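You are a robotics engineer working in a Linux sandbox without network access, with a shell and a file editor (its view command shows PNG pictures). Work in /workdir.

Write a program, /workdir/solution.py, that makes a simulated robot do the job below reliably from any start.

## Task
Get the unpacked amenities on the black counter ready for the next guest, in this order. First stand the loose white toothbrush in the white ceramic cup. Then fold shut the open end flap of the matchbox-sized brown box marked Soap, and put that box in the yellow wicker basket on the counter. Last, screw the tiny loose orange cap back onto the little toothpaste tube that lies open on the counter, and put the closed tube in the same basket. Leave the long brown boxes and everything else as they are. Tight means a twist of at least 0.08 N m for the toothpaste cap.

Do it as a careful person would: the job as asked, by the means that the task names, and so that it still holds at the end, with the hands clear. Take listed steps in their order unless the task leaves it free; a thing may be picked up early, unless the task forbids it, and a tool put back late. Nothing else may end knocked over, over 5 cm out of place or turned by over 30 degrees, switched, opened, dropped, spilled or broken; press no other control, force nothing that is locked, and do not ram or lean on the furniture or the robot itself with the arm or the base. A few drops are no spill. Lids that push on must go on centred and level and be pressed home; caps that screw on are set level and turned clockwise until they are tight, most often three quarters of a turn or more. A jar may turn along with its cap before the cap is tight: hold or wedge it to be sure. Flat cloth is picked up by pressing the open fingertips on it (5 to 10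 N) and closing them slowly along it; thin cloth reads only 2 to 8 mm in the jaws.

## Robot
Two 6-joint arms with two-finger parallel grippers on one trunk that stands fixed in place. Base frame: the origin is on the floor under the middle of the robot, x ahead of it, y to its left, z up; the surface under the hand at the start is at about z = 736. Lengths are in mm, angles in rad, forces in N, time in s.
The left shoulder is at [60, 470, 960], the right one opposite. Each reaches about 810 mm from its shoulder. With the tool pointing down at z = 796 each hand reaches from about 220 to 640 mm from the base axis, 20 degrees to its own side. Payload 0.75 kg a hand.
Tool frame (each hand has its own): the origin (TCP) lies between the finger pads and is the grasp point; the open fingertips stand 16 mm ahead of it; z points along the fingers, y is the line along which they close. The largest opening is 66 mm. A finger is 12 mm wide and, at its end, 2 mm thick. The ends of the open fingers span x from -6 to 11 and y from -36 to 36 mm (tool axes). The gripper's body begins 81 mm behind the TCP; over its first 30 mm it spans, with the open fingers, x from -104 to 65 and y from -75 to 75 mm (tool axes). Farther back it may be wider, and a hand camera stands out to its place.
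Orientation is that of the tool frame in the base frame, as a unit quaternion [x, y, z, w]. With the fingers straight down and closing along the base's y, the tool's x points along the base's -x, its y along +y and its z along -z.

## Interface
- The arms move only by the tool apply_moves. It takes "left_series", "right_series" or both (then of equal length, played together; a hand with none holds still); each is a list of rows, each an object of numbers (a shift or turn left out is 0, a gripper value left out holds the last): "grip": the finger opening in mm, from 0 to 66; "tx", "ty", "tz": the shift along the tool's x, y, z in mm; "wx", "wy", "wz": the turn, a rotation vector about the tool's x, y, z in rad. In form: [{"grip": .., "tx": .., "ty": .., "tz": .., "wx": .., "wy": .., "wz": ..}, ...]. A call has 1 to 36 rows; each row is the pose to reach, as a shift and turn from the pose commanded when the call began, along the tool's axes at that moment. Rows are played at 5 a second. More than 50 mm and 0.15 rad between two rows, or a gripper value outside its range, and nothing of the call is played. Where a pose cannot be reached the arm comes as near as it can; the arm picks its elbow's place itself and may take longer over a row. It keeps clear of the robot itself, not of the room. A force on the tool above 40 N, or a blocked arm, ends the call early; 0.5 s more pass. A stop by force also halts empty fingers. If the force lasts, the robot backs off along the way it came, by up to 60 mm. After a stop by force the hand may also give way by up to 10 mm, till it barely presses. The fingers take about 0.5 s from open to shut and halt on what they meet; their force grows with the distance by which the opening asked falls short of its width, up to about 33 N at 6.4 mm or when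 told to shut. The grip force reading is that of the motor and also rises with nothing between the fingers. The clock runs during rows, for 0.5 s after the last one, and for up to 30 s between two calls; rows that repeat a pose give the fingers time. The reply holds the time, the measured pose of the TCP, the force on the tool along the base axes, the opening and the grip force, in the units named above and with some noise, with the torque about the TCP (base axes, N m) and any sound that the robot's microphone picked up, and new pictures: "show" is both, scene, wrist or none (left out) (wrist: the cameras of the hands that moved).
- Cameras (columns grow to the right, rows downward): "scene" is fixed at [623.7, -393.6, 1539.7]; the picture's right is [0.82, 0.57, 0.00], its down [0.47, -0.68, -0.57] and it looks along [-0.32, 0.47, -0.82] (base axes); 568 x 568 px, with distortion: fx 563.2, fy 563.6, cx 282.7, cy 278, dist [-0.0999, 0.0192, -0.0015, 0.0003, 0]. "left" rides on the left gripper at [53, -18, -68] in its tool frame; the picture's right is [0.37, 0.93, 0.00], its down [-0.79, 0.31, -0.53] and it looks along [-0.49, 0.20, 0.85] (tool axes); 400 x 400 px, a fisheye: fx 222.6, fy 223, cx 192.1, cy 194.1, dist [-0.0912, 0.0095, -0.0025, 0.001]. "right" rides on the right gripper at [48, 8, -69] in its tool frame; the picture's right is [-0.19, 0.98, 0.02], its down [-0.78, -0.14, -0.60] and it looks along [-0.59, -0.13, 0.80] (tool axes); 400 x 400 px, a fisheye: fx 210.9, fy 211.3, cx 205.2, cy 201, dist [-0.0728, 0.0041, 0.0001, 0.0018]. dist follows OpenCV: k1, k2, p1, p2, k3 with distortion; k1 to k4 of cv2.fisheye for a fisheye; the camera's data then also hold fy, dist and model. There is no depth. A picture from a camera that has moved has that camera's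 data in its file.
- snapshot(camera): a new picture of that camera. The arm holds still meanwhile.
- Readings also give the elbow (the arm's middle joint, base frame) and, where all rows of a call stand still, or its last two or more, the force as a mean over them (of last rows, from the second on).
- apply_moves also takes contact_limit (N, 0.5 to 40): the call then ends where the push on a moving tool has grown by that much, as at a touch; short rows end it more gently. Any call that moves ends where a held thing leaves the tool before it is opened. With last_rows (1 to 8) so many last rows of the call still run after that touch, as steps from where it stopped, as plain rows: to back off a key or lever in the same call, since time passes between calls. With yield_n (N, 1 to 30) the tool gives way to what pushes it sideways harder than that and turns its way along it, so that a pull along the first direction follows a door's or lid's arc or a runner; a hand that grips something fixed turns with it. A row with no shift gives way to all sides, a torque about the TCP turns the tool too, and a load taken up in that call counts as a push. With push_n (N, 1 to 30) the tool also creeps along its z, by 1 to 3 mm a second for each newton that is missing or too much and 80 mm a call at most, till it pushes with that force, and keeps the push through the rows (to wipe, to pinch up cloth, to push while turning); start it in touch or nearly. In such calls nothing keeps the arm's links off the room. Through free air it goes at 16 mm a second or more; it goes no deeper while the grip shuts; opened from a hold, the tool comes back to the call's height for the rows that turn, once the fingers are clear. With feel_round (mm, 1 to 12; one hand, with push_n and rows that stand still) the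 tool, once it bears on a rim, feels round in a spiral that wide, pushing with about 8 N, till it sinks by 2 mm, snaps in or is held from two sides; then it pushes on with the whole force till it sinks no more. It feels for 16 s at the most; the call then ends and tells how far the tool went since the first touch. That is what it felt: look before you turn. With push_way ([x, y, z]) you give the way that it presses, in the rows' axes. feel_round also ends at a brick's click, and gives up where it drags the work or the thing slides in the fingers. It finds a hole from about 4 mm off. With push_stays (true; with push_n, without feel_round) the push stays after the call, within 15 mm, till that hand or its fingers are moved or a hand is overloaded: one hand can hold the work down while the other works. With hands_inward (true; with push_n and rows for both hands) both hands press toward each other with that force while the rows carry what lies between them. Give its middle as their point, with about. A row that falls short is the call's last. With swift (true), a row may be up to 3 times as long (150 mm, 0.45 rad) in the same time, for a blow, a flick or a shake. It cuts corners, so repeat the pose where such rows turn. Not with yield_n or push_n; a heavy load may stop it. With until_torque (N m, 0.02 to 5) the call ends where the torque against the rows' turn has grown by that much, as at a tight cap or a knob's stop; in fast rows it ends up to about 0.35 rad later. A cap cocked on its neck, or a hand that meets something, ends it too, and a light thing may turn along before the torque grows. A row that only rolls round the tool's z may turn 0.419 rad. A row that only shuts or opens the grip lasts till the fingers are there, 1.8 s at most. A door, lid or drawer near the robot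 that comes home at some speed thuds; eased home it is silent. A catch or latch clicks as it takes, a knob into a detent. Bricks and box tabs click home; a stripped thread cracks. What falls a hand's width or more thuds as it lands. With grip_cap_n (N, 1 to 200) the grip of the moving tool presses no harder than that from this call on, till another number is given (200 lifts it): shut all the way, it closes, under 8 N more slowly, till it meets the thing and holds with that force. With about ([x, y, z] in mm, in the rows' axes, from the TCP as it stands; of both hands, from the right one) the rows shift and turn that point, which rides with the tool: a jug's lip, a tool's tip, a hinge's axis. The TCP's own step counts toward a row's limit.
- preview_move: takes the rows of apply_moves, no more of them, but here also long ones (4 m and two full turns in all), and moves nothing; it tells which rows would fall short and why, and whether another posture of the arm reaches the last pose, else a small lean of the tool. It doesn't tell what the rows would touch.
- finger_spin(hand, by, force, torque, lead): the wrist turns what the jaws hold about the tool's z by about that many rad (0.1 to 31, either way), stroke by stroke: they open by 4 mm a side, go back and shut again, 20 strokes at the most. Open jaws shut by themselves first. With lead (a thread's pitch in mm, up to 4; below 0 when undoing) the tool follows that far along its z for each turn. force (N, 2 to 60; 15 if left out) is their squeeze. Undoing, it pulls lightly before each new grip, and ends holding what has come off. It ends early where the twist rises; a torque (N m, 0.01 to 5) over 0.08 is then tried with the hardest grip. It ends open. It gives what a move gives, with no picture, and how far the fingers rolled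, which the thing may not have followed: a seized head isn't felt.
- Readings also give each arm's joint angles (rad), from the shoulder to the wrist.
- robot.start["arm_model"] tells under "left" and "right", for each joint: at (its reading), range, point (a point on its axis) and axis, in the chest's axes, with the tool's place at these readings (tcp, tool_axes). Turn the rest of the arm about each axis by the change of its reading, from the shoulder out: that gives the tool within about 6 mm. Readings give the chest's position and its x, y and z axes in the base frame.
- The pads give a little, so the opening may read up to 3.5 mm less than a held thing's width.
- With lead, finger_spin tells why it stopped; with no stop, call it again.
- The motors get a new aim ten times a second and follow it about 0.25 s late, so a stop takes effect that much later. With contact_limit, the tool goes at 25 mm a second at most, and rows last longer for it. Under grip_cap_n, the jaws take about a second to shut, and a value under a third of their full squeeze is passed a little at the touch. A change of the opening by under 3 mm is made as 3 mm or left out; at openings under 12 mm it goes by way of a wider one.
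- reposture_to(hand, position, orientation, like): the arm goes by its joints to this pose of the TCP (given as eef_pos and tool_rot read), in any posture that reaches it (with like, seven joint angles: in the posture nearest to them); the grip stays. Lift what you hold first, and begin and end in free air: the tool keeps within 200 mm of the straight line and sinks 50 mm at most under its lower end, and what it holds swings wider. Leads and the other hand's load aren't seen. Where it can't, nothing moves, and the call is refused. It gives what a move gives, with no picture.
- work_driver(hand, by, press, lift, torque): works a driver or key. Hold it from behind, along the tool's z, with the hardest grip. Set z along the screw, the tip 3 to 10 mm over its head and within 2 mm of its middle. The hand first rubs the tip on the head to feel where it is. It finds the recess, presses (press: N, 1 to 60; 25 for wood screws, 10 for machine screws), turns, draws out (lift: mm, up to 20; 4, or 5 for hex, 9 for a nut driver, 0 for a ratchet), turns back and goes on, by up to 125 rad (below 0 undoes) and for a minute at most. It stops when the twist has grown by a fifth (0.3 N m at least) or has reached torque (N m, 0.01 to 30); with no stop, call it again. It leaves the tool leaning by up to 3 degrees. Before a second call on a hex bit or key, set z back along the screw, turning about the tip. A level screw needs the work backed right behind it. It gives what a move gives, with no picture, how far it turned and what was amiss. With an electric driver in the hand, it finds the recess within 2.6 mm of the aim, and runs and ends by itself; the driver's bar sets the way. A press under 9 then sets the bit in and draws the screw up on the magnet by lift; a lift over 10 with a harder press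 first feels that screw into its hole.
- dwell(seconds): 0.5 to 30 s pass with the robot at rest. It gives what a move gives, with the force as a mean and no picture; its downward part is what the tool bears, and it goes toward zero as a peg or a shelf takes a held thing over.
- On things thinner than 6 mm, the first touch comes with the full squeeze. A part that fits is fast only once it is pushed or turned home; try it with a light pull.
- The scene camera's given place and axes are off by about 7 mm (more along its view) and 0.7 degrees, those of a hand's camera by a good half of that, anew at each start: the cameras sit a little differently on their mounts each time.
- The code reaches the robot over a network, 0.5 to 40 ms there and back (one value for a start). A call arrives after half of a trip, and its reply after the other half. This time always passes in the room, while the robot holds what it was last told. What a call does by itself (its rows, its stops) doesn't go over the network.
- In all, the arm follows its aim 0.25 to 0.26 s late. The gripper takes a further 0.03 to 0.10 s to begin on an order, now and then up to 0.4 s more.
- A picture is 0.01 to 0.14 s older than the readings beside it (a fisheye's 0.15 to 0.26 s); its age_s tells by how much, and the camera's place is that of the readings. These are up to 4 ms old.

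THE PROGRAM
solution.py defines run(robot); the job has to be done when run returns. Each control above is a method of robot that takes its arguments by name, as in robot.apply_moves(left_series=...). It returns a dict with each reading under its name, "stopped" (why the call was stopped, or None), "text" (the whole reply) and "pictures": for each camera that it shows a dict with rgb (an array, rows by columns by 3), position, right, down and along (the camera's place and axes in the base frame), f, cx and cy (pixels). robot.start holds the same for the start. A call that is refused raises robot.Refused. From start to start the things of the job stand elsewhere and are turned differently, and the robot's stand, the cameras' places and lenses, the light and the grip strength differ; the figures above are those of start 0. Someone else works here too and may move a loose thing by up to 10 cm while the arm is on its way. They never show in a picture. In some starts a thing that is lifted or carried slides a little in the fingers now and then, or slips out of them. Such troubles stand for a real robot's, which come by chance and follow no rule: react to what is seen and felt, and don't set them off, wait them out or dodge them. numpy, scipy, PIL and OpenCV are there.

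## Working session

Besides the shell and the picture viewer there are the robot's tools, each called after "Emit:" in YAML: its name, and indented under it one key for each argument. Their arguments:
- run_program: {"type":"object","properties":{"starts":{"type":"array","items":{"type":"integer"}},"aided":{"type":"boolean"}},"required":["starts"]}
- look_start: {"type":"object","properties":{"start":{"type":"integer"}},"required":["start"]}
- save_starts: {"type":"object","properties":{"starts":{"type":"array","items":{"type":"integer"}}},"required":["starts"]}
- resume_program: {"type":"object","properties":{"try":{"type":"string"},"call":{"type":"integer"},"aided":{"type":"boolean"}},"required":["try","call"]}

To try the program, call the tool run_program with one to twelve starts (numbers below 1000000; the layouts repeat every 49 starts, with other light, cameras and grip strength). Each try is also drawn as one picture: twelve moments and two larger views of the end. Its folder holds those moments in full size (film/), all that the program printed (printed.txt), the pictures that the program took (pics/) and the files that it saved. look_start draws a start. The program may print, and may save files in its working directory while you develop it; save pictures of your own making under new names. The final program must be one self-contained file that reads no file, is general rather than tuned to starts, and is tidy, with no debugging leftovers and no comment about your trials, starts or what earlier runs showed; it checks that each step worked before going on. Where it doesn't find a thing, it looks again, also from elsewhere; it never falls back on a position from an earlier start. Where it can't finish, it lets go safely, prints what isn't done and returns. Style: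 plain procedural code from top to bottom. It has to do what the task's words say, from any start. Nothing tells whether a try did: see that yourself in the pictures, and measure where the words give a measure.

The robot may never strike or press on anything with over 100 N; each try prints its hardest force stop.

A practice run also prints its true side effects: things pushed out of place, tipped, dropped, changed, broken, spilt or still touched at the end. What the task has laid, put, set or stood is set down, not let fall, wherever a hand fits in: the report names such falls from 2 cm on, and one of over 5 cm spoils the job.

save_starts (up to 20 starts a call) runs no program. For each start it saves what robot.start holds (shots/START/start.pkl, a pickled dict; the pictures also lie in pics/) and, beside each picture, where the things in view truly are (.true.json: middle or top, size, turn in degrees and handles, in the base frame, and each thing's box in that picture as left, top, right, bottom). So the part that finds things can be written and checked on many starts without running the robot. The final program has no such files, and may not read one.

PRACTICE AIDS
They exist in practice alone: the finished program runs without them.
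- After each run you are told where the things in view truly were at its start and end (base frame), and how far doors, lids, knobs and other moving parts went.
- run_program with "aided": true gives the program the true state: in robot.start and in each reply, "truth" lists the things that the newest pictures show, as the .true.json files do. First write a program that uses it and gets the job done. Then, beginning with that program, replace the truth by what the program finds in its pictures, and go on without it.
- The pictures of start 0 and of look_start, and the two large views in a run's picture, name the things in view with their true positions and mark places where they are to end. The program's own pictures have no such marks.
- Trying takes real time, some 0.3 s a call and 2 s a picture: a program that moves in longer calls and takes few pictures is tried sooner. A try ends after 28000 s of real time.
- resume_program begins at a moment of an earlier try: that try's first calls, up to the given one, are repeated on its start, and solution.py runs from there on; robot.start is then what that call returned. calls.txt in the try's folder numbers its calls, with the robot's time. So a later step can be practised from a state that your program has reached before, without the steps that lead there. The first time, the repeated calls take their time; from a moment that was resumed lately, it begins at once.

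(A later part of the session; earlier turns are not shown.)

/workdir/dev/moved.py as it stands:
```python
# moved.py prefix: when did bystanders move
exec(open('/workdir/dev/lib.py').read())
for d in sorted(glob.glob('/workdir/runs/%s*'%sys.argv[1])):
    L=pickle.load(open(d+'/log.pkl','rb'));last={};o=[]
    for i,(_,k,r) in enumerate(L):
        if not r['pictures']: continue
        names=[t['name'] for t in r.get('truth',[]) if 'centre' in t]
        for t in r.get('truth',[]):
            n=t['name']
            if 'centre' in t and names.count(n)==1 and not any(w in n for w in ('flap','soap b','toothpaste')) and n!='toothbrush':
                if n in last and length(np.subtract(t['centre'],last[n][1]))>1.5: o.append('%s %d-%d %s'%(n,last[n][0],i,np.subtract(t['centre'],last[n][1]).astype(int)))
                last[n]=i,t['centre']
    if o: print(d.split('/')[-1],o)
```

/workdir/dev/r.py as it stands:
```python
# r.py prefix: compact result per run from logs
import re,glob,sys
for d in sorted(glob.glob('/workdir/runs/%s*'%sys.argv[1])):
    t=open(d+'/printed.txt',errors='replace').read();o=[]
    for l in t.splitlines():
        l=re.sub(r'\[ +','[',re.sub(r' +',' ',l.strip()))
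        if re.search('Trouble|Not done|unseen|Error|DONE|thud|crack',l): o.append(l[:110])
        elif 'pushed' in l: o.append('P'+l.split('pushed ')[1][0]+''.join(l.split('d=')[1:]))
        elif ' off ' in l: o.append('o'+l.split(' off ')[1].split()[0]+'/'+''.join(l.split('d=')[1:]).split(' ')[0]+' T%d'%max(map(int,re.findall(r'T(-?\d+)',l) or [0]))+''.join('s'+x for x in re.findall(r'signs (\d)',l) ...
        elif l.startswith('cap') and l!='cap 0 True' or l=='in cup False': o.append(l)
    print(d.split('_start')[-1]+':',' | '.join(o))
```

Emit:
run_program:
  starts: [490,981,1472,1963,2454,2945,3436,3927,4418,4909,5400,5891]
  aided: true

```text
start 490: the program ran to its end; ended at 411 s after 195 calls; force stops 0; side effects: none; picture: runs/055_start490/film.png
truly, at the start (base frame, mm): toothbrush middle [408.0, -126.0, 743.0], turned -18.0 degrees; toothbrush cup top [565.0, -154.0, 742.0], turned -86.0 degrees; right end flap middle [313.0, 146.0, 757.0], turned to 121.2 degrees (shut 0.0, open 165.0); soap box middle [317.0, 180.0, 744.0], turned -97.0 degrees; counter basket middle [539.0, 101.0, 771.0], turned 82.0 degrees; toothpaste tube middle [339.0, -27.0, 743.0], turned 4.0 degrees; toothpaste cap middle [310.0, -42.0, 742.0], turned -67.0 degrees; shampoo bottle cap middle [585.0, 262.0, 804.0], turned -46.0 degrees; toothbrush cup middle [565.0, -154.0, 786.0], turned -86.0 degrees; body wash bottle cap middle [595.0, 323.0, 804.0], turned -58.0 degrees; small shampoo bottle middle [585.0, 262.0, 772.0], turned -46.0 degrees; lotion bottle cap middle [576.0, 392.0, 804.0], turned -55.0 degrees; small body wash bottle middle [595.0, 323.0, 772.0], turned -58.0 degrees; small lotion bottle middle [576.0, 392.0, 772.0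], turned -55.0 degrees; comb box middle [651.0, -182.0, 742.0], turned 92.0 degrees; spray bottle trigger middle [774.0, 54.0, 962.0], turned to -0.0 degrees (shut 0.0, open 20.0)
truly, at the end (base frame, mm): toothbrush middle [580.0, -153.0, 822.0], turned 2.0 degrees; toothbrush cup top [565.0, -154.0, 742.0], turned -86.0 degrees; soap box middle [518.0, 118.0, 751.0], turned 78.0 degrees; counter basket middle [539.0, 101.0, 771.0], turned 82.0 degrees; toothpaste tube middle [568.0, 121.0, 750.0], turned 34.0 degrees; shampoo bottle cap middle [585.0, 262.0, 804.0], turned -46.0 degrees; toothbrush cup middle [565.0, -154.0, 786.0], turned -86.0 degrees; body wash bottle cap middle [595.0, 323.0, 804.0], turned -58.0 degrees; left end flap middle [512.0, 94.0, 751.0], turned to -0.0 degrees (shut 0.0, open 165.0); lotion bottle cap middle [576.0, 392.0, 804.0], turned -55.0 degrees; small shampoo bottle middle [585.0, 262.0, 772.0], turned -46.0 degrees; small body wash bottle middle [595.0, 323.0, 772.0], turned -58.0 degrees; small steel bin middle [597.0, -411.0, 816.0], turned -86.0 degrees; small lotion bottle middle [576.0, 392.0, 772.0], turned -55.0 degrees; toothpaste cap middle [586.0, 94.0, 750.0], turned 34.0 degrees; comb box middle [651.0, -182.0, 742.0], turned 92.0 degrees
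truly, parts that move: right end flap turns from 0 (shut) to 165 (open) degrees: 121.2 at the start, -0 to 121.2 on the way, -0 at the end; spray bottle trigger turns from 0 (shut) to 20 (open) degrees: -0 at the start, -0 to -0 on the way, -0 at the end; left end flap turns from 0 (shut) to 165 (open) degrees: -0 at the start, -0 to -0 on the way, -0 at the end; left end flap turns from 0 (shut) to 165 (open) degrees: -0 at the start, -0 to -0 on the way, -0 at the end; left end flap turns from 0 (shut) to 165 (open) degrees: -0 at the start, -0 to -0 on the way, -0 at the end; left end flap turns from 0 (shut) to 165 (open) degrees: -0 at the start, -0 to -0 on the way, -0 at the end; left end flap turns from 0 (shut) to 165 (open) degrees: -0 at the start, -0 to -0 on the way, -0 at the end; right end flap turns from 0 (shut) to 165 (open) degrees: -0 at the start, -0 to -0 on the way, -0 at the end

start 981: the program ran to its end; ended at 455 s after 211 calls; force stops 0; side effects: none; picture: runs/055_start981/film.png
truly, at the start (base frame, mm): toothbrush middle [465.0, -210.0, 740.0], turned 110.0 degrees; toothbrush cup top [607.0, -216.0, 739.0], turned -106.0 degrees; right end flap middle [412.0, 103.0, 755.0], turned to 128.4 degrees (shut 0.0, open 165.0); soap box middle [409.0, 135.0, 741.0], turned -84.0 degrees; counter basket middle [589.0, 8.0, 768.0], turned -112.0 degrees; toothpaste tube middle [398.0, -69.0, 740.0], turned -3.0 degrees; toothpaste cap middle [354.0, -91.0, 739.0], turned -65.0 degrees; toothbrush cup middle [607.0, -216.0, 783.0], turned -106.0 degrees
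truly, at the end (base frame, mm): toothbrush middle [623.0, -215.0, 821.0], turned -10.0 degrees; toothbrush cup top [607.0, -216.0, 739.0], turned -106.0 degrees; right end flap middle [564.0, 14.0, 748.0], turned to -0.0 degrees (shut 0.0, open 165.0); soap box middle [577.0, 35.0, 748.0], turned -121.0 degrees; counter basket middle [589.0, 7.0, 768.0], turned -112.0 degrees; toothpaste tube middle [598.0, -24.0, 747.0], turned -60.0 degrees; toothbrush cup middle [607.0, -216.0, 783.0], turned -106.0 degrees; toothpaste cap middle [572.0, -39.0, 747.0], turned -60.0 degrees; shampoo bottle cap middle [677.0, 184.0, 801.0], turned -137.0 degrees; small steel bin middle [609.0, -485.0, 825.0], turned -93.0 degrees; body wash bottle cap middle [686.0, 247.0, 801.0], turned -37.0 degrees; lotion bottle cap middle [681.0, 329.0, 801.0], turned -33.0 degrees
truly, parts that move: right end flap turns from 0 (shut) to 165 (open) degrees: 128.4 at the start, -0 to 128.4 on the way, -0 at the end; right end flap turns from 0 (shut) to 165 (open) degrees: 128.4 at the start, 128.4 to 128.4 on the way, 128.4 at the end; left end flap turns from 0 (shut) to 165 (open) degrees: -0 at the start, -0 to -0 on the way, -0 at the end; right end flap turns from 0 (shut) to 165 (open) degrees: -0 at the start, -0 to -0 on the way, -0 at the end; left end flap turns from 0 (shut) to 165 (open) degrees: -0 at the start, -0 to -0 on the way, -0 at the end; left end flap turns from 0 (shut) to 165 (open) degrees: -0 at the start, -0 to -0 on the way, -0 at the end; middle drawer slides from 0 (shut) to 380 (open) mm: 0 at the start, 0 to 0 on the way, 0 at the end; spray bottle trigger turns from 0 (shut) to 20 (open) degrees: -0 at the start, -0 to -0 on the way, -0 at the end

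start 1472: the program ran to its end; ended at 462 s after 216 calls; force stops 0; side effects: none; picture: runs/055_start1472/film.png
truly, at the start (base frame, mm): toothbrush middle [438.0, -175.0, 735.0], turned 14.0 degrees; toothbrush cup top [645.0, -148.0, 735.0], turned -101.0 degrees; right end flap middle [395.0, 125.0, 750.0], turned to 122.0 degrees (shut 0.0, open 165.0); soap box middle [401.0, 158.0, 737.0], turned -100.0 degrees; counter basket middle [595.0, 70.0, 764.0], turned 95.0 degrees; toothpaste tube middle [428.0, -33.0, 736.0], turned 5.0 degrees; toothpaste cap middle [390.0, -53.0, 735.0], turned -104.0 degrees; left end flap middle [405.0, 183.0, 737.0], turned to -0.0 degrees (shut 0.0, open 165.0); toothbrush cup middle [645.0, -148.0, 779.0], turned -101.0 degrees; shampoo bottle cap middle [655.0, 253.0, 797.0], turned -92.0 degrees
truly, at the end (base frame, mm): toothbrush middle [661.0, -146.0, 815.0], turned 12.0 degrees; toothbrush cup top [645.0, -148.0, 735.0], turned -101.0 degrees; soap box middle [583.0, 98.0, 744.0], turned -151.0 degrees; counter basket middle [595.0, 70.0, 764.0], turned 95.0 degrees; toothpaste tube middle [613.0, 49.0, 743.0], turned -135.0 degrees; shampoo bottle cap middle [655.0, 253.0, 797.0], turned -92.0 degrees; lotion bottle cap middle [637.0, 397.0, 797.0], turned -71.0 degrees; body wash bottle cap middle [659.0, 332.0, 797.0], turned -84.0 degrees; toothbrush cup middle [645.0, -148.0, 779.0], turned -101.0 degrees; left end flap middle [606.0, 110.0, 744.0], turned to -0.0 degrees (shut 0.0, open 165.0); toothpaste cap middle [590.0, 72.0, 743.0], turned -135.0 degrees; small shampoo bottle middle [655.0, 253.0, 765.0], turned -92.0 degrees; small lotion bottle middle [637.0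, 397.0, 765.0], turned -71.0 degrees; small body wash bottle middle [659.0, 332.0, 765.0], turned -84.0 degrees; top drawer middle [495.0, -272.0, 589.0], slid to 0.0 (shut 0.0, open 380.0)
truly, parts that move: right end flap turns from 0 (shut) to 165 (open) degrees: 122 at the start, -0 to 122 on the way, -0 at the end; left end flap turns from 0 (shut) to 165 (open) degrees: -0 at the start, -0 to -0 on the way, -0 at the end; right end flap turns from 0 (shut) to 165 (open) degrees: 122 at the start, 122 to 122 on the way, 122 at the end; left end flap turns from 0 (shut) to 165 (open) degrees: -0 at the start, -0 to -0 on the way, -0 at the end; left end flap turns from 0 (shut) to 165 (open) degrees: -0 at the start, -0 to -0 on the way, -0 at the end; right end flap turns from 0 (shut) to 165 (open) degrees: -0 at the start, -0 to -0 on the way, -0 at the end; top drawer slides from 0 (shut) to 380 (open) mm: 0 at the start, 0 to 0 on the way, 0 at the end; spray bottle trigger turns from 0 (shut) to 20 (open) degrees: -0 at the start, -0 to -0 on the way, -0 at the end

start 1963: the program ran to its end; ended at 479 s after 224 calls; force stops 0; side effects: none; picture: runs/055_start1963/film.png
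truly, at the start (base frame, mm): toothbrush middle [451.0, -185.0, 735.0], turned 15.0 degrees; toothbrush cup top [624.0, -279.0, 735.0], turned -79.0 degrees; right end flap middle [385.0, 44.0, 752.0], turned to 143.4 degrees (shut 0.0, open 165.0); soap box middle [394.0, 74.0, 737.0], turned -107.0 degrees; counter basket middle [572.0, -6.0, 764.0], turned -11.0 degrees; toothpaste tube middle [405.0, -120.0, 735.0], turned -1.0 degrees; toothpaste cap middle [366.0, -148.0, 734.0], turned -115.0 degrees; toothbrush cup middle [624.0, -279.0, 779.0], turned -79.0 degrees; shampoo bottle cap middle [671.0, 139.0, 797.0], turned -146.0 degrees; small steel bin middle [630.0, -528.0, 820.0], turned -91.0 degrees; small shampoo bottle middle [671.0, 139.0, 765.0], turned -146.0 degrees; body wash bottle cap middle [683.0, 217.0, 797.0], turned -125.0 degrees; lotion bottle cap middle [652.0, 282.0, 797.0], turned -54.0 degrees
truly, at the end (base frame, mm): toothbrush middle [640.0, -282.0, 815.0], turned -13.0 degrees; toothbrush cup top [624.0, -279.0, 735.0], turned -79.0 degrees; right end flap middle [532.0, -22.0, 743.0], turned to -0.0 degrees (shut 0.0, open 165.0); soap box middle [545.0, 0.0, 744.0], turned -121.0 degrees; counter basket middle [572.0, -6.0, 764.0], turned -11.0 degrees; toothpaste tube middle [585.0, 1.0, 742.0], turned -24.0 degrees; toothbrush cup middle [624.0, -279.0, 779.0], turned -79.0 degrees; lotion bottle cap middle [652.0, 282.0, 797.0], turned -54.0 degrees; small lotion bottle middle [652.0, 282.0, 765.0], turned -54.0 degrees; toothpaste cap middle [573.0, -26.0, 742.0], turned 156.0 degrees; body wash bottle cap middle [683.0, 217.0, 797.0], turned -125.0 degrees; shampoo bottle cap middle [671.0, 139.0, 797.0], turned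 -146.0 degrees
truly, parts that move: right end flap turns from 0 (shut) to 165 (open) degrees: 143.4 at the start, -0 to 143.4 on the way, -0 at the end; left end flap turns from 0 (shut) to 165 (open) degrees: -0 at the start, -0 to -0 on the way, -0 at the end; left end flap turns from 0 (shut) to 165 (open) degrees: -0 at the start, -0 to -0 on the way, -0 at the end; left end flap turns from 0 (shut) to 165 (open) degrees: -0 at the start, -0 to -0 on the way, -0 at the end; top drawer slides from 0 (shut) to 380 (open) mm: 0 at the start, 0 to 0 on the way, 0 at the end; right end flap turns from 0 (shut) to 165 (open) degrees: 143.4 at the start, 143.4 to 143.4 on the way, 143.4 at the end; right end flap turns from 0 (shut) to 165 (open) degrees: -0 at the start, -0 to -0 on the way, -0 at the end; spray bottle trigger turns from 0 (shut) to 20 (open) degrees: -0 at the start, -0 to -0 on the way, -0 at the end

start 2454: the program ran to its end; ended at 465 s after 210 calls; force stops 0; side effects: none; picture: runs/055_start2454/film.png
truly, at the start (base frame, mm): toothbrush middle [344.0, -160.0, 734.0], turned 14.0 degrees; toothbrush cup top [556.0, -242.0, 734.0], turned -100.0 degrees; right end flap middle [369.0, 75.0, 751.0], turned to 146.7 degrees (shut 0.0, open 165.0); soap box middle [367.0, 105.0, 736.0], turned -86.0 degrees; counter basket middle [571.0, -43.0, 763.0], turned -2.0 degrees; toothpaste tube middle [358.0, -98.0, 734.0], turned -2.0 degrees; soap bar middle [367.0, 105.0, 735.0], turned -86.0 degrees; toothpaste cap middle [318.0, -117.0, 733.0], turned -140.0 degrees; toothbrush cup middle [556.0, -242.0, 778.0], turned -100.0 degrees; shampoo bottle cap middle [626.0, 159.0, 796.0], turned -127.0 degrees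; small shampoo bottle middle [626.0, 159.0, 764.0], turned -127.0 degrees; lotion bottle cap middle [628.0, 284.0, 796.0], turned -123.0 degrees; body wash bottle cap middle [654.0, 227.0, 796.0], turned -71.0 degrees; small lotion bottle middle [628.0, 284.0, 764.0], turned -123.0 degrees; small body wash bottle middle [654.0, 227.0, 764.0], turned -71.0 degrees
truly, at the end (base frame, mm): toothbrush middle [571.0, -241.0, 814.0], turned 6.0 degrees; toothbrush cup top [556.0, -242.0, 734.0], turned -100.0 degrees; right end flap middle [549.0, -75.0, 742.0], turned to -0.0 degrees (shut 0.0, open 165.0); soap box middle [542.0, -51.0, 743.0], turned -75.0 degrees; counter basket middle [571.0, -43.0, 763.0], turned -2.0 degrees; toothpaste tube middle [594.0, -20.0, 741.0], turned -60.0 degrees; toothbrush cup middle [556.0, -242.0, 778.0], turned -100.0 degrees; lotion bottle cap middle [628.0, 284.0, 796.0], turned -123.0 degrees; shampoo bottle cap middle [626.0, 159.0, 796.0], turned -127.0 degrees; small lotion bottle middle [628.0, 284.0, 764.0], turned -123.0 degrees; body wash bottle cap middle [654.0, 227.0, 796.0], turned -71.0 degrees; small shampoo bottle middle [626.0, 159.0, 764.0], turned -127.0 degrees; left end flap middle [535.0, -26.0, 742.0], turned to -0.0 degrees (shut 0.0, open 165.0); small body wash bottle middle [654.0, 227.0, 764.0], turned -71.0 degrees; toothpaste cap middle [567.0, -35.0, 741.0], turned -60.0 degrees; comb box middle [645.0, -285.0, 733.0], turned 92.0 degrees
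truly, parts that move: right end flap turns from 0 (shut) to 165 (open) degrees: 146.7 at the start, -0 to 146.7 on the way, -0 at the end; left end flap turns from 0 (shut) to 165 (open) degrees: -0 at the start, -0 to -0 on the way, -0 at the end; spray bottle trigger turns from 0 (shut) to 20 (open) degrees: -0 at the start, -0 to -0 on the way, -0 at the end; right end flap turns from 0 (shut) to 165 (open) degrees: -0 at the start, -0 to -0 on the way, -0 at the end; right end flap turns from 0 (shut) to 165 (open) degrees: -0 at the start, -0 to -0 on the way, -0 at the end; right end flap turns from 0 (shut) to 165 (open) degrees: -0 at the start, -0 to -0 on the way, -0 at the end; right end flap turns from 0 (shut) to 165 (open) degrees: -0 at the start, -0 to -0 on the way, -0 at the end; right end flap turns from 0 (shut) to 165 (open) degrees: -0 at the start, -0 to -0 on the way, -0 at the end

start 2945: the program ran to its end; ended at 397 s after 185 calls; force stops 0; side effects: none; picture: runs/055_start2945/film.png
truly, at the start (base frame, mm): toothbrush middle [479.0, -102.0, 741.0], turned -177.0 degrees; toothbrush cup top [621.0, -127.0, 740.0], turned -97.0 degrees; right end flap middle [361.0, 164.0, 757.0], turned to 146.8 degrees (shut 0.0, open 165.0); soap box middle [355.0, 194.0, 742.0], turned -80.0 degrees; counter basket middle [553.0, 89.0, 769.0], turned 19.0 degrees; toothpaste tube middle [393.0, 2.0, 741.0], turned 4.0 degrees; toothpaste cap middle [353.0, -25.0, 740.0], turned -75.0 degrees; toothbrush cup middle [621.0, -127.0, 784.0], turned -97.0 degrees; small steel bin middle [593.0, -353.0, 826.0], turned -126.0 degrees; shampoo bottle cap middle [631.0, 284.0, 802.0], turned -96.0 degrees
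truly, at the end (base frame, mm): toothbrush middle [634.0, -119.0, 821.0], turned 37.0 degrees; toothbrush cup top [621.0, -127.0, 740.0], turned -97.0 degrees; soap box middle [521.0, 95.0, 749.0], turned -151.0 degrees; counter basket middle [553.0, 89.0, 769.0], turned 19.0 degrees; toothpaste tube middle [574.0, 104.0, 748.0], turned 32.0 degrees; small steel bin middle [593.0, -353.0, 826.0], turned -126.0 degrees; left end flap middle [544.0, 108.0, 749.0], turned to -0.0 degrees (shut 0.0, open 165.0); shampoo bottle cap middle [631.0, 284.0, 802.0], turned -96.0 degrees; toothbrush cup middle [621.0, -127.0, 784.0], turned -97.0 degrees; lotion bottle cap middle [607.0, 431.0, 802.0], turned -58.0 degrees; small shampoo bottle middle [631.0, 284.0, 770.0], turned -96.0 degrees; body wash bottle cap middle [641.0, 364.0, 802.0], turned -114.0 degrees; toothpaste cap middle [591.0, 78.0, 748.0], turned 32.0 degrees; small lotion bottle middle [607.0, 431.0, 770.0], turned -58.0 degrees; small body wash bottle middle [641.0, 364.0, 770.0], turned -114.0 degrees
truly, parts that move: right end flap turns from 0 (shut) to 165 (open) degrees: 146.8 at the start, -0 to 146.8 on the way, -0 at the end; left end flap turns from 0 (shut) to 165 (open) degrees: -0 at the start, -0 to -0 on the way, -0 at the end; spray bottle trigger turns from 0 (shut) to 20 (open) degrees: -0 at the start, -0 to -0 on the way, -0 at the end; right cabinet door turns from 0 (shut) to 100 (open) degrees: 0 at the start, 0 to 0 on the way, 0 at the end; right end flap turns from 0 (shut) to 165 (open) degrees: -0 at the start, -0 to -0 on the way, -0 at the end; left end flap turns from 0 (shut) to 165 (open) degrees: -0 at the start, -0 to -0 on the way, -0 at the end; left end flap turns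 from 0 (shut) to 165 (open) degrees: -0 at the start, -0 to -0 on the way, -0 at the end; right end flap turns from 0 (shut) to 165 (open) degrees: -0 at the start, -0 to -0 on the way, -0 at the end

start 3436: the program ran to its end; ended at 451 s after 206 calls; force stops 0; side effects: none; picture: runs/055_start3436/film.png
truly, at the start (base frame, mm): toothbrush middle [374.0, -133.0, 750.0], turned -148.0 degrees; toothbrush cup top [554.0, -174.0, 749.0], turned -97.0 degrees; right end flap middle [331.0, 138.0, 762.0], turned to 111.4 degrees (shut 0.0, open 165.0); soap box middle [334.0, 172.0, 751.0], turned -96.0 degrees; counter basket middle [499.0, 41.0, 778.0], turned -90.0 degrees; toothpaste tube middle [338.0, -33.0, 750.0], turned 1.0 degrees; toothpaste cap middle [309.0, -60.0, 749.0], turned -53.0 degrees; toothbrush cup middle [554.0, -174.0, 793.0], turned -97.0 degrees; shampoo bottle cap middle [604.0, 229.0, 811.0], turned -85.0 degrees; comb box middle [640.0, -210.0, 749.0], turned 89.0 degrees; small shampoo bottle middle [604.0, 229.0, 779.0], turned -85.0 degrees; body wash bottle cap middle [610.0, 317.0, 811.0], turned -115.0 degrees; lotion bottle cap middle [600.0, 374.0, 811.0], turned -119.0 degrees; small steel bin middle [578.0, -412.0, 835.0], turned -137.0 degrees
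truly, at the end (base frame, mm): toothbrush middle [570.0, -175.0, 829.0], turned -5.0 degrees; toothbrush cup top [554.0, -174.0, 749.0], turned -97.0 degrees; right end flap middle [514.0, 74.0, 758.0], turned to -0.0 degrees (shut 0.0, open 165.0); soap box middle [490.0, 68.0, 758.0], turned 16.0 degrees; counter basket middle [499.0, 41.0, 778.0], turned -90.0 degrees; toothpaste tube middle [480.0, 27.0, 757.0], turned 75.0 degrees; toothbrush cup middle [554.0, -174.0, 793.0], turned -97.0 degrees; left end flap middle [466.0, 61.0, 758.0], turned to -0.0 degrees (shut 0.0, open 165.0); shampoo bottle cap middle [604.0, 229.0, 811.0], turned -85.0 degrees; body wash bottle cap middle [610.0, 317.0, 811.0], turned -115.0 degrees; small steel bin middle [578.0, -412.0, 835.0], turned -137.0 degrees; lotion bottle cap middle [600.0, 374.0, 811.0], turned -119.0 degrees; small shampoo bottle middle [604.0, 229.0, 779.0], turned -85.0 degrees; small body wash bottle middle [610.0, 317.0, 779.0], turned -115.0 degrees; small lotion bottle middle [600.0, 374.0, 779.0], turned -119.0 degrees; toothpaste cap middle [509.0, 19.0, 757.0], turned -105.0 degrees
truly, parts that move: right end flap turns from 0 (shut) to 165 (open) degrees: 111.4 at the start, -0 to 111.4 on the way, -0 at the end; left end flap turns from 0 (shut) to 165 (open) degrees: -0 at the start, -0 to -0 on the way, -0 at the end; left end flap turns from 0 (shut) to 165 (open) degrees: -0 at the start, -0 to -0 on the way, -0 at the end; left end flap turns from 0 (shut) to 165 (open) degrees: -0 at the start, -0 to -0 on the way, -0 at the end; spray bottle trigger turns from 0 (shut) to 20 (open) degrees: -0 at the start, -0 to -0 on the way, -0 at the end; left end flap turns from 0 (shut) to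 165 (open) degrees: -0 at the start, -0 to -0 on the way, -0 at the end; right end flap turns from 0 (shut) to 165 (open) degrees: -0 at the start, -0 to -0 on the way, -0 at the end; right end flap turns from 0 (shut) to 165 (open) degrees: -0 at the start, -0 to -0 on the way, -0 at the end

start 3927: the program ran to its end; ended at 434 s after 200 calls; force stops 0; side effects: none; picture: runs/055_start3927/film.png
truly, at the start (base frame, mm): toothbrush middle [365.0, -212.0, 735.0], turned -153.0 degrees; toothbrush cup top [595.0, -193.0, 735.0], turned -83.0 degrees; right end flap middle [353.0, 98.0, 749.0], turned to 118.2 degrees (shut 0.0, open 165.0); soap box middle [351.0, 131.0, 737.0], turned -87.0 degrees; counter basket middle [502.0, -10.0, 764.0], turned 19.0 degrees; toothpaste tube middle [373.0, -75.0, 735.0], turned 6.0 degrees; toothpaste cap middle [339.0, -108.0, 734.0], turned -58.0 degrees; shampoo bottle cap middle [611.0, 213.0, 797.0], turned -69.0 degrees; body wash bottle cap middle [596.0, 295.0, 797.0], turned -67.0 degrees; small shampoo bottle middle [611.0, 213.0, 765.0], turned -69.0 degrees; small body wash bottle middle [596.0, 295.0, 765.0], turned -67.0 degrees; lotion bottle cap middle [579.0, 362.0, 797.0], turned -62.0 degrees; small lotion bottle middle [579.0, 362.0, 765.0], turned -62.0 degrees; toothbrush cup middle [595.0, -193.0, 779.0], turned -83.0 degrees
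truly, at the end (base frame, mm): toothbrush middle [610.0, -196.0, 817.0], turned -1.0 degrees; toothbrush cup top [595.0, -193.0, 735.0], turned -83.0 degrees; right end flap middle [450.0, -16.0, 743.0], turned to -0.0 degrees (shut 0.0, open 165.0); soap box middle [472.0, -3.0, 744.0], turned -150.0 degrees; counter basket middle [502.0, -10.0, 764.0], turned 19.0 degrees; toothpaste tube middle [521.0, 7.0, 742.0], turned 17.0 degrees; body wash bottle cap middle [596.0, 295.0, 797.0], turned -67.0 degrees; lotion bottle cap middle [579.0, 362.0, 797.0], turned -62.0 degrees; shampoo bottle cap middle [611.0, 213.0, 797.0], turned -69.0 degrees; toothbrush cup middle [595.0, -193.0, 779.0], turned -83.0 degrees; small body wash bottle middle [596.0, 295.0, 765.0], turned -67.0 degrees; small lotion bottle middle [579.0, 362.0, 765.0], turned -62.0 degrees; small shampoo bottle middle [611.0, 213.0, 765.0], turned -69.0 degrees; toothpaste cap middle [530.0, -22.0, 742.0], turned 17.0 degrees; small steel bin middle [605.0, -475.0, 818.0], turned -48.0 degrees
truly, parts that move: right end flap turns from 0 (shut) to 165 (open) degrees: 118.2 at the start, -0 to 118.2 on the way, -0 at the end; left end flap turns from 0 (shut) to 165 (open) degrees: -0 at the start, -0 to -0 on the way, -0 at the end; left end flap turns from 0 (shut) to 165 (open) degrees: -0 at the start, -0 to -0 on the way, -0 at the end; left end flap turns from 0 (shut) to 165 (open) degrees: -0 at the start, -0 to -0 on the way, -0 at the end; spray bottle trigger turns from 0 (shut) to 20 (open) degrees: -0 at the start, -0 to -0 on the way, -0 at the end; right end flap turns from 0 (shut) to 165 (open) degrees: -0 at the start, -0 to -0 on the way, -0 at the end; right end flap turns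 from 0 (shut) to 165 (open) degrees: -0 at the start, -0 to -0 on the way, -0 at the end

start 4418: the program ran to its end; ended at 401 s after 187 calls; force stops 0; side effects: none; picture: runs/055_start4418/film.png
truly, at the start (base frame, mm): toothbrush middle [387.0, -154.0, 740.0], turned -8.0 degrees; toothbrush cup top [585.0, -196.0, 739.0], turned -100.0 degrees; right end flap middle [352.0, 120.0, 755.0], turned to 129.3 degrees (shut 0.0, open 165.0); soap box middle [345.0, 152.0, 741.0], turned -78.0 degrees; counter basket middle [524.0, 1.0, 768.0], turned -170.0 degrees; toothpaste tube middle [359.0, -57.0, 740.0], turned 4.0 degrees; toothpaste cap middle [324.0, -70.0, 739.0], turned -75.0 degrees; toothbrush cup middle [585.0, -196.0, 783.0], turned -100.0 degrees; shampoo bottle cap middle [589.0, 228.0, 801.0], turned -93.0 degrees; small shampoo bottle middle [589.0, 228.0, 769.0], turned -93.0 degrees; body wash bottle cap middle [600.0, 309.0, 801.0], turned -98.0 degrees; lotion bottle cap middle [595.0, 361.0, 801.0], turned -5.0 degrees; small body wash bottle middle [600.0, 309.0, 769.0], turned -98.0 degrees
truly, at the end (base frame, mm): toothbrush middle [601.0, -195.0, 819.0], turned 8.0 degrees; toothbrush cup top [585.0, -196.0, 739.0], turned -100.0 degrees; right end flap middle [489.0, -41.0, 748.0], turned to -0.0 degrees (shut 0.0, open 165.0); soap box middle [507.0, -22.0, 748.0], turned -134.0 degrees; counter basket middle [524.0, 1.0, 768.0], turned -170.0 degrees; toothpaste tube middle [545.0, 18.0, 747.0], turned 31.0 degrees; shampoo bottle cap middle [589.0, 228.0, 801.0], turned -93.0 degrees; toothbrush cup middle [585.0, -196.0, 783.0], turned -100.0 degrees; body wash bottle cap middle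 [600.0, 309.0, 801.0], turned -98.0 degrees; lotion bottle cap middle [595.0, 361.0, 801.0], turned -5.0 degrees; small shampoo bottle middle [589.0, 228.0, 769.0], turned -93.0 degrees; small body wash bottle middle [600.0, 309.0, 769.0], turned -98.0 degrees; small lotion bottle middle [595.0, 361.0, 769.0], turned -5.0 degrees; toothpaste cap middle [560.0, -7.0, 747.0], turned -149.0 degrees; small steel bin middle [641.0, -435.0, 826.0], turned -37.0 degrees
truly, parts that move: right end flap turns from 0 (shut) to 165 (open) degrees: 129.3 at the start, -0 to 129.3 on the way, -0 at the end; left end flap turns from 0 (shut) to 165 (open) degrees: -0 at the start, -0 to -0 on the way, -0 at the end; left end flap turns from 0 (shut) to 165 (open) degrees: -0 at the start, -0 to -0 on the way, -0 at the end; left end flap turns from 0 (shut) to 165 (open) degrees: -0 at the start, -0 to -0 on the way, -0 at the end; left end flap turns from 0 (shut) to 165 (open) degrees: -0 at the start, -0 to -0 on the way, -0 at the end; spray bottle trigger turns from 0 (shut) to 20 (open) degrees: -0 at the start, -0 to -0 on the way, -0 at the end; right end flap turns from 0 (shut) to 165 (open) degrees: -0 at the start, -0 to -0 on the way, -0 at the end; right end flap turns from 0 (shut) to 165 (open) degrees: -0 at the start, -0 to -0 on the way, -0 at the end

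start 4909: the program ran to its end; ended at 541 s after 247 calls; force stops 0; side effects: none; picture: runs/055_start4909/film.png
truly, at the start (base frame, mm): toothbrush middle [491.0, -163.0, 748.0], turned -175.0 degrees; toothbrush cup top [636.0, -241.0, 748.0], turned -100.0 degrees; right end flap middle [438.0, 77.0, 763.0], turned to 132.1 degrees (shut 0.0, open 165.0); soap box middle [435.0, 109.0, 750.0], turned -84.0 degrees; counter basket middle [602.0, -16.0, 777.0], turned -33.0 degrees; toothpaste tube middle [424.0, -90.0, 749.0], turned -4.0 degrees; toothpaste cap middle [387.0, -94.0, 748.0], turned -134.0 degrees; soap bar middle [435.0, 109.0, 749.0], turned -84.0 degrees
truly, at the end (base frame, mm): toothbrush middle [650.0, -249.0, 830.0], turned -16.0 degrees; toothbrush cup top [636.0, -241.0, 748.0], turned -100.0 degrees; right end flap middle [563.0, -14.0, 756.0], turned to -0.0 degrees (shut 0.0, open 165.0); soap box middle [581.0, 4.0, 757.0], turned -137.0 degrees; counter basket middle [602.0, -16.0, 777.0], turned -33.0 degrees; toothpaste tube middle [613.0, -45.0, 756.0], turned 130.0 degrees; toothbrush cup middle [636.0, -241.0, 792.0], turned -100.0 degrees; shampoo bottle cap middle [695.0, 168.0, 810.0], turned -58.0 degrees; top drawer middle [457.0, -336.0, 602.0], slid to 0.0 (shut 0.0, open 380.0); body wash bottle cap middle [707.0, 233.0, 810.0], turned -37.0 degrees; lotion bottle cap middle [709.0, 288.0, 810.0], turned -50.0 degrees
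truly, parts that move: right end flap turns from 0 (shut) to 165 (open) degrees: 132.1 at the start, -0 to 132.1 on the way, -0 at the end; left end flap turns from 0 (shut) to 165 (open) degrees: -0 at the start, -0 to -0 on the way, -0 at the end; left end flap turns from 0 (shut) to 165 (open) degrees: -0 at the start, -0 to -0 on the way, -0 at the end; left end flap turns from 0 (shut) to 165 (open) degrees: -0 at the start, -0 to -0 on the way, -0 at the end; top drawer slides from 0 (shut) to 380 (open) mm: 0 at the start, 0 to 0 on the way, 0 at the end; right end flap turns from 0 (shut) to 165 (open) degrees: 132.1 at the start, 132.1 to 132.1 on the way, 132.1 at the end; right end flap turns from 0 (shut) to 165 (open) degrees: -0 at the start, -0 to -0 on the way, -0 at the end; middle drawer slides from 0 (shut) to 380 (open) mm: 0 at the start, 0 to 0 on the way, 0 at the end

start 5400: the program ran to its end; ended at 516 s after 238 calls; force stops 0; side effects: none; picture: runs/055_start5400/film.png
truly, at the start (base frame, mm): toothbrush middle [471.0, -219.0, 744.0], turned 151.0 degrees; toothbrush cup top [631.0, -248.0, 744.0], turned -71.0 degrees; right end flap middle [391.0, 88.0, 762.0], turned to 150.7 degrees (shut 0.0, open 165.0); soap box middle [399.0, 118.0, 746.0], turned -105.0 degrees; counter basket middle [570.0, -8.0, 773.0], turned 19.0 degrees; toothpaste tube middle [414.0, -90.0, 744.0], turned 1.0 degrees; left end flap middle [406.0, 142.0, 745.0], turned to -0.0 degrees (shut 0.0, open 165.0); toothpaste cap middle [378.0, -111.0, 743.0], turned -105.0 degrees; shampoo bottle cap middle [666.0, 182.0, 806.0], turned -59.0 degrees; body wash bottle cap middle [663.0, 251.0, 806.0], turned -126.0 degrees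; small shampoo bottle middle [666.0, 182.0, 774.0], turned -59.0 degrees; small body wash bottle middle [663.0, 251.0, 774.0], turned -126.0 degrees; lotion bottle cap middle [670.0, 326.0, 806.0], turned -65.0 degrees
truly, at the end (base frame, mm): toothbrush middle [646.0, -252.0, 824.0], turned -17.0 degrees; toothbrush cup top [631.0, -248.0, 744.0], turned -71.0 degrees; soap box middle [541.0, -19.0, 753.0], turned -61.0 degrees; counter basket middle [570.0, -8.0, 773.0], turned 19.0 degrees; toothpaste tube middle [588.0, 10.0, 751.0], turned 30.0 degrees; toothbrush cup middle [631.0, -248.0, 788.0], turned -71.0 degrees; body wash bottle cap middle [663.0, 251.0, 806.0], turned -126.0 degrees; left end flap middle [528.0, 3.0, 752.0], turned to -0.0 degrees (shut 0.0, open 165.0); shampoo bottle cap middle [666.0, 182.0, 806.0], turned -59.0 degrees; lotion bottle cap middle [670.0, 326.0, 806.0], turned -65.0 degrees; small body wash bottle middle [663.0, 251.0, 774.0], turned -126.0 degrees; small shampoo bottle middle [666.0, 182.0, 774.0], turned -59.0 degrees; small lotion bottle middle [670.0, 326.0, 774.0], turned -65.0 degrees
truly, parts that move: right end flap turns from 0 (shut) to 165 (open) degrees: 150.7 at the start, -0 to 150.7 on the way, -0 at the end; left end flap turns from 0 (shut) to 165 (open) degrees: -0 at the start, -0 to -0 on the way, -0 at the end; left end flap turns from 0 (shut) to 165 (open) degrees: -0 at the start, -0 to -0 on the way, -0 at the end; left end flap turns from 0 (shut) to 165 (open) degrees: -0 at the start, -0 to -0 on the way, -0 at the end; right end flap turns from 0 (shut) to 165 (open) degrees: 150.7 at the start, 150.7 to 150.7 on the way, 150.7 at the end; right end flap turns from 0 (shut) to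 165 (open) degrees: -0 at the start, -0 to -0 on the way, -0 at the end; spray bottle trigger turns from 0 (shut) to 20 (open) degrees: -0 at the start, -0 to -0 on the way, -0 at the end; left end flap turns from 0 (shut) to 165 (open) degrees: -0 at the start, -0 to -0 on the way, -0 at the end

start 5891: the program ran to its end; ended at 531 s after 252 calls; force stops 0; side effects: none; picture: runs/055_start5891/film.png
truly, at the start (base frame, mm): toothbrush middle [381.0, -254.0, 739.0], turned 4.0 degrees; toothbrush cup top [604.0, -304.0, 739.0], turned -77.0 degrees; right end flap middle [396.0, 30.0, 756.0], turned to 147.4 degrees (shut 0.0, open 165.0); soap box middle [404.0, 59.0, 741.0], turned -105.0 degrees; counter basket middle [557.0, -75.0, 768.0], turned -97.0 degrees; toothpaste tube middle [397.0, -140.0, 740.0], turned -3.0 degrees; toothpaste cap middle [360.0, -160.0, 739.0], turned -128.0 degrees; shampoo bottle cap middle [664.0, 119.0, 801.0], turned -80.0 degrees; small shampoo bottle middle [664.0, 119.0, 769.0], turned -80.0 degrees; lotion bottle cap middle [664.0, 242.0, 801.0], turned -36.0 degrees; body wash bottle cap middle [694.0, 179.0, 801.0], turned -113.0 degrees; small lotion bottle middle [664.0, 242.0, 769.0], turned -36.0 degrees; small body wash bottle middle [694.0, 179.0, 769.0], turned -113.0 degrees
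truly, at the end (base frame, mm): toothbrush middle [619.0, -306.0, 819.0], turned -11.0 degrees; toothbrush cup top [604.0, -304.0, 739.0], turned -77.0 degrees; right end flap middle [571.0, -110.0, 747.0], turned to -0.0 degrees (shut 0.0, open 165.0); soap box middle [546.0, -103.0, 748.0], turned -15.0 degrees; counter basket middle [557.0, -75.0, 768.0], turned -97.0 degrees; toothpaste tube middle [560.0, -44.0, 747.0], turned -23.0 degrees; left end flap middle [522.0, -97.0, 747.0], turned to -0.0 degrees (shut 0.0, open 165.0); toothbrush cup middle [604.0, -304.0, 783.0], turned -77.0 degrees; toothpaste cap middle [548.0, -74.0, 747.0], turned 157.0 degrees; lotion bottle cap middle [664.0, 242.0, 801.0], turned -36.0 degrees; small lotion bottle middle [664.0, 242.0, 769.0], turned -36.0 degrees; shampoo bottle cap middle [664.0, 119.0, 801.0], turned -80.0 degrees
truly, parts that move: right end flap turns from 0 (shut) to 165 (open) degrees: 147.4 at the start, -0 to 147.4 on the way, -0 at the end; right end flap turns from 0 (shut) to 165 (open) degrees: 147.4 at the start, 147.4 to 147.4 on the way, 147.4 at the end; right end flap turns from 0 (shut) to 165 (open) degrees: -0 at the start, -0 to -0 on the way, -0 at the end; left end flap turns from 0 (shut) to 165 (open) degrees: -0 at the start, -0 to -0 on the way, -0 at the end; left end flap turns from 0 (shut) to 165 (open) degrees: -0 at the start, -0 to -0 on the way, -0 at the end; left end flap turns from 0 (shut) to 165 (open) degrees: -0 at the start, -0 to -0 on the way, -0 at the end; top drawer slides from 0 (shut) to 380 (open) mm: 0 at the start, 0 to 0 on the way, 0 at the end; middle drawer slides from 0 (shut) to 380 (open) mm: 0 at the start, 0 to 0 on the way, 0 at the end
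```

```bash
cd /workdir && python3 dev/r.py 055; python3 dev/moved.py 055
```

```text
1472: PT-3.1 62/63 | o-3.4/-3.1 T15s0 | o-5.2/-5.0 T20s1 | o-5.7/-5.9 T30s3 | [216 t=462] DONE
1963: in cup False | PT-1.9 62/63 | o-2.7/-2.3 T17s0 | o-4.4/-3.2 T19s0 | o-5.1/-5.0 T26s3 | [224 t=479] DONE
2454: in cup False | PT-3.4 62/62 | o-2.8/-3.9 T17s0 | o-4.1/-5.2 T18s0 | o-4.8/-5.2 T28s3 | [210 t=465] DONE
2945: PT-3.9 63/63 | o-3.4/-4.3 T19s0 | o-5.0/-6.5 T22s2 | o-5.0/-6.5 T29s3 | [185 t=397] DONE
3436: PT-1.9 62/64 | o-2.2/-2.4 T7s0 | o-4.2/-4.6 T19s0 | o-4.8/-4.6 T31s3 | [206 t=451] DONE
3927: PT-2.4 62/63 | o-3.7/-3.7 T19s0 | o-5.3/-5.0 T18s0 | o-5.5/-4.6 T26s3 | [200 t=434] DONE
4418: PT-2.4 62/63 | o-2.4/-2.3 T19s0 | o-4.0/-4.6 T19s0 | o-5.0/-5.0 T26s3 | [187 t=401] DONE
490: PF-0.4 62/63 | PT-1.8 63/63 | o-3.0/-3.1 T14s0 | o-4.8/-4.9 T18s0 | o-5.1/-5.3 T30s3 | [195 t=411] DONE
4909: PT-1.4 62/61 | o-3.3/-2.3 T17s0 | o-5.3/-4.5 T18s0 | o-6.0/-5.8 T29s2 | o-6.0/-5.9 T29s3 | [247 t=541] DONE
5400: [78 t=210] Trouble: stopped in row 9 (right hand): the held thing left the tool; the commanded pose is now the | PT-2.8 63/63 | o-3.2/-3.7 T13s0 | o-4.7/-5.5 T15s0 | o-4.9/-5.5 T25s3 | [238 t=516] DONE
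5891: in cup False | PF-0.4 62/68 | PT-3.6 64/69 | o-2.5/-2.7 T13s0 | o-4.3/-4.4 T18s0 | o-4.8/-5.1 T29s3 | [252 t=531] DONE
981: [18 t=72] Trouble: the brush is no longer under the hand | PT-2.4 63/63 | o-2.3/-2.8 T18s0 | o-3.8/-4.6 T17s0 | o-4.7/-5.0 T34s3 | [211 t=455] DONE
```

```bash
cd /workdir && for d in runs/055* runs/054*; do echo -n "${d#*start}: "; grep -a ' off ' $d/printed.txt | tail -2 | sed 's/\[.*//; s/ T/ /g; s/signs/s/' | tr '\n' '|'; echo; done; cat dev/rot.py | head -20
```

```text
1472:  5 2 4 16 20 -5 4 16 18 -7 17 16 10 13 -3 s 1| 15 -1 -1 7 29 4 5 10 6 4 2 19 30 28 s 3|
1963:  -5 1 13 12 2 16 5 1 4 8 19 11 19 -1 1 s 0| 0 0 11 -2 -5 11 16 26 22 4 15 16 7 21 s 3|
2454:  4 18 17 -3 -3 -1 13 12 13 -1 0 11 -1 16 7 s 0| -2 20 27 8 28 s 3|
2945:  0 -3 14 6 20 -7 -5 19 -3 14 9 22 16 12 5 s 2| 3 21 7 7 23 6 9 4 -1 29 s 3|
3436:  3 -1 9 12 -2 19 1 14 15 15 0 0 15 1 15 s 0| 5 -2 -4 -6 -5 -3 17 18 15 19 26 31 18 s 3|
3927:  12 18 -1 -3 -7 -4 9 -2 16 -2 15 17 10 16 13 s 0| 2 5 5 5 24 13 23 12 26 s 3|
4418:  -6 -5 11 18 12 10 0 -5 8 11 14 19 5 -2 1 s 0| 3 -4 9 -3 -3 -2 12 23 26 14 5 7 25 s 3|
490:  13 17 12 18 -2 -2 4 -6 15 -3 18 12 15 13 1 s 0| -4 13 23 16 6 29 30 s 3|
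4909:  1 12 16 16 6 19 12 0 14 29 6 18 12 29 4 s 2| 4 18 9 13 11 29 29 25 s 3|
5400:  15 13 0 12 8 6 7 -5 -2 15 14 13 2 3 13 s 0| 19 19 19 4 5 2 1 25 4 24 s 3|
5891:  10 14 15 6 -1 -2 14 12 12 18 0 14 7 2 14 s 0| 8 1 -2 -2 14 3 12 13 29 22 16 11 22 s 3|
981:  14 -4 -1 16 3 -1 13 3 16 17 15 2 -2 -3 10 s 0| -4 7 -2 16 11 5 34 32 5 28 s 3|
22:  -8 -3 -7 -5 1 2 7 17 16 7 -4 -1 -6 -2 -3 s 0| -5 13 10 20 25 4 21 s 3|
23:  6 13 -6 8 5 6 16 -3 15 12 -3 1 11 -1 13 s 0| 13 11 11 -2 7 6 25 8 27 19 8 8 s 3|
24:  0 -4 -1 -3 16 9 19 9 6 6 17 -2 14 12 13 s 0| 14 -3 15 -6 -1 4 15 1 28 10 26 5 23 s 3|
25:  17 -1 14 -1 0 13 10 13 -2 0 6 9 4 15 10 s 0| 13 14 15 14 -1 10 3 24 23 7 23 s 4|
26:  -8 13 13 14 0 14 13 12 12 21 -5 14 0 0 3 s 1| 12 11 17 17 13 25 30 13 15 26 s 3|
27:  6 -3 0 0 11 4 16 -6 -5 -3 12 13 -5 -1 10 s 0| 13 -4 -4 -3 27 9 8 10 29 31 s 3|
28:  -4 -3 -4 -9 11 17 11 -6 11 -5 13 8 9 0 -1 s 0| 14 -5 -2 -4 -8 -9 12 16 25 20 14 13 8 17 22 s 3|
29:  -1 17 13 19 -1 16 -1 -2 17 0 18 0 16 -2 7 s 0| 9 25 19 10 21 6 30 s 3|
30:  1 1 0 -3 -3 2 16 17 -1 18 9 19 16 -3 0 s 0| 7 13 7 10 18 24 10 4 28 22 s 3|
31:  15 5 11 13 11 -4 -1 12 0 12 13 13 -2 6 7 s 0| 0 0 -2 11 22 29 12 8 28 s 3|
# rot.py prefixes: true turn of the cap on the tube at each look
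exec(open('/workdir/dev/lib.py').read())
import re
def spin(r):
    a,b=truth(r,'toothpaste tube'),truth(r,'toothpaste cap')
    if not(a and b): return np.nan
    note(r);z=neck()[:3,2];z=unit([*unit(z[:2])*np.sin(np.radians(b['tilt'])),np.cos(np.radians(b['tilt']))])
    X=[unit(heading(np.radians(t['yaw']))-EZ*(heading(np.radians(t['yaw']))@z)/z[2]) for t in (a,b)]
    return np.degrees(-angle_about(z,*X))%360
if __name__=='__main__':
  for g in sys.argv[1:]:
    for d in sorted(glob.glob('/workdir/runs/%s*'%g)):
        run=d.split('/')[-1];L=load(run);t=open(d+'/printed.txt').read()
        print(run,'%.2f'%W['scale'],'grip %d'%max(r['right_grasp_force'] for _,_,r in L),*['%s:%.0f'%(o,spin(L[int(i)][2])) for i,o in re.findall(r'\[(\d+) t=\d+\] off (\S+)',t)],'|',*re.findall(r'T(-?\d+)',t)[-7:])
```

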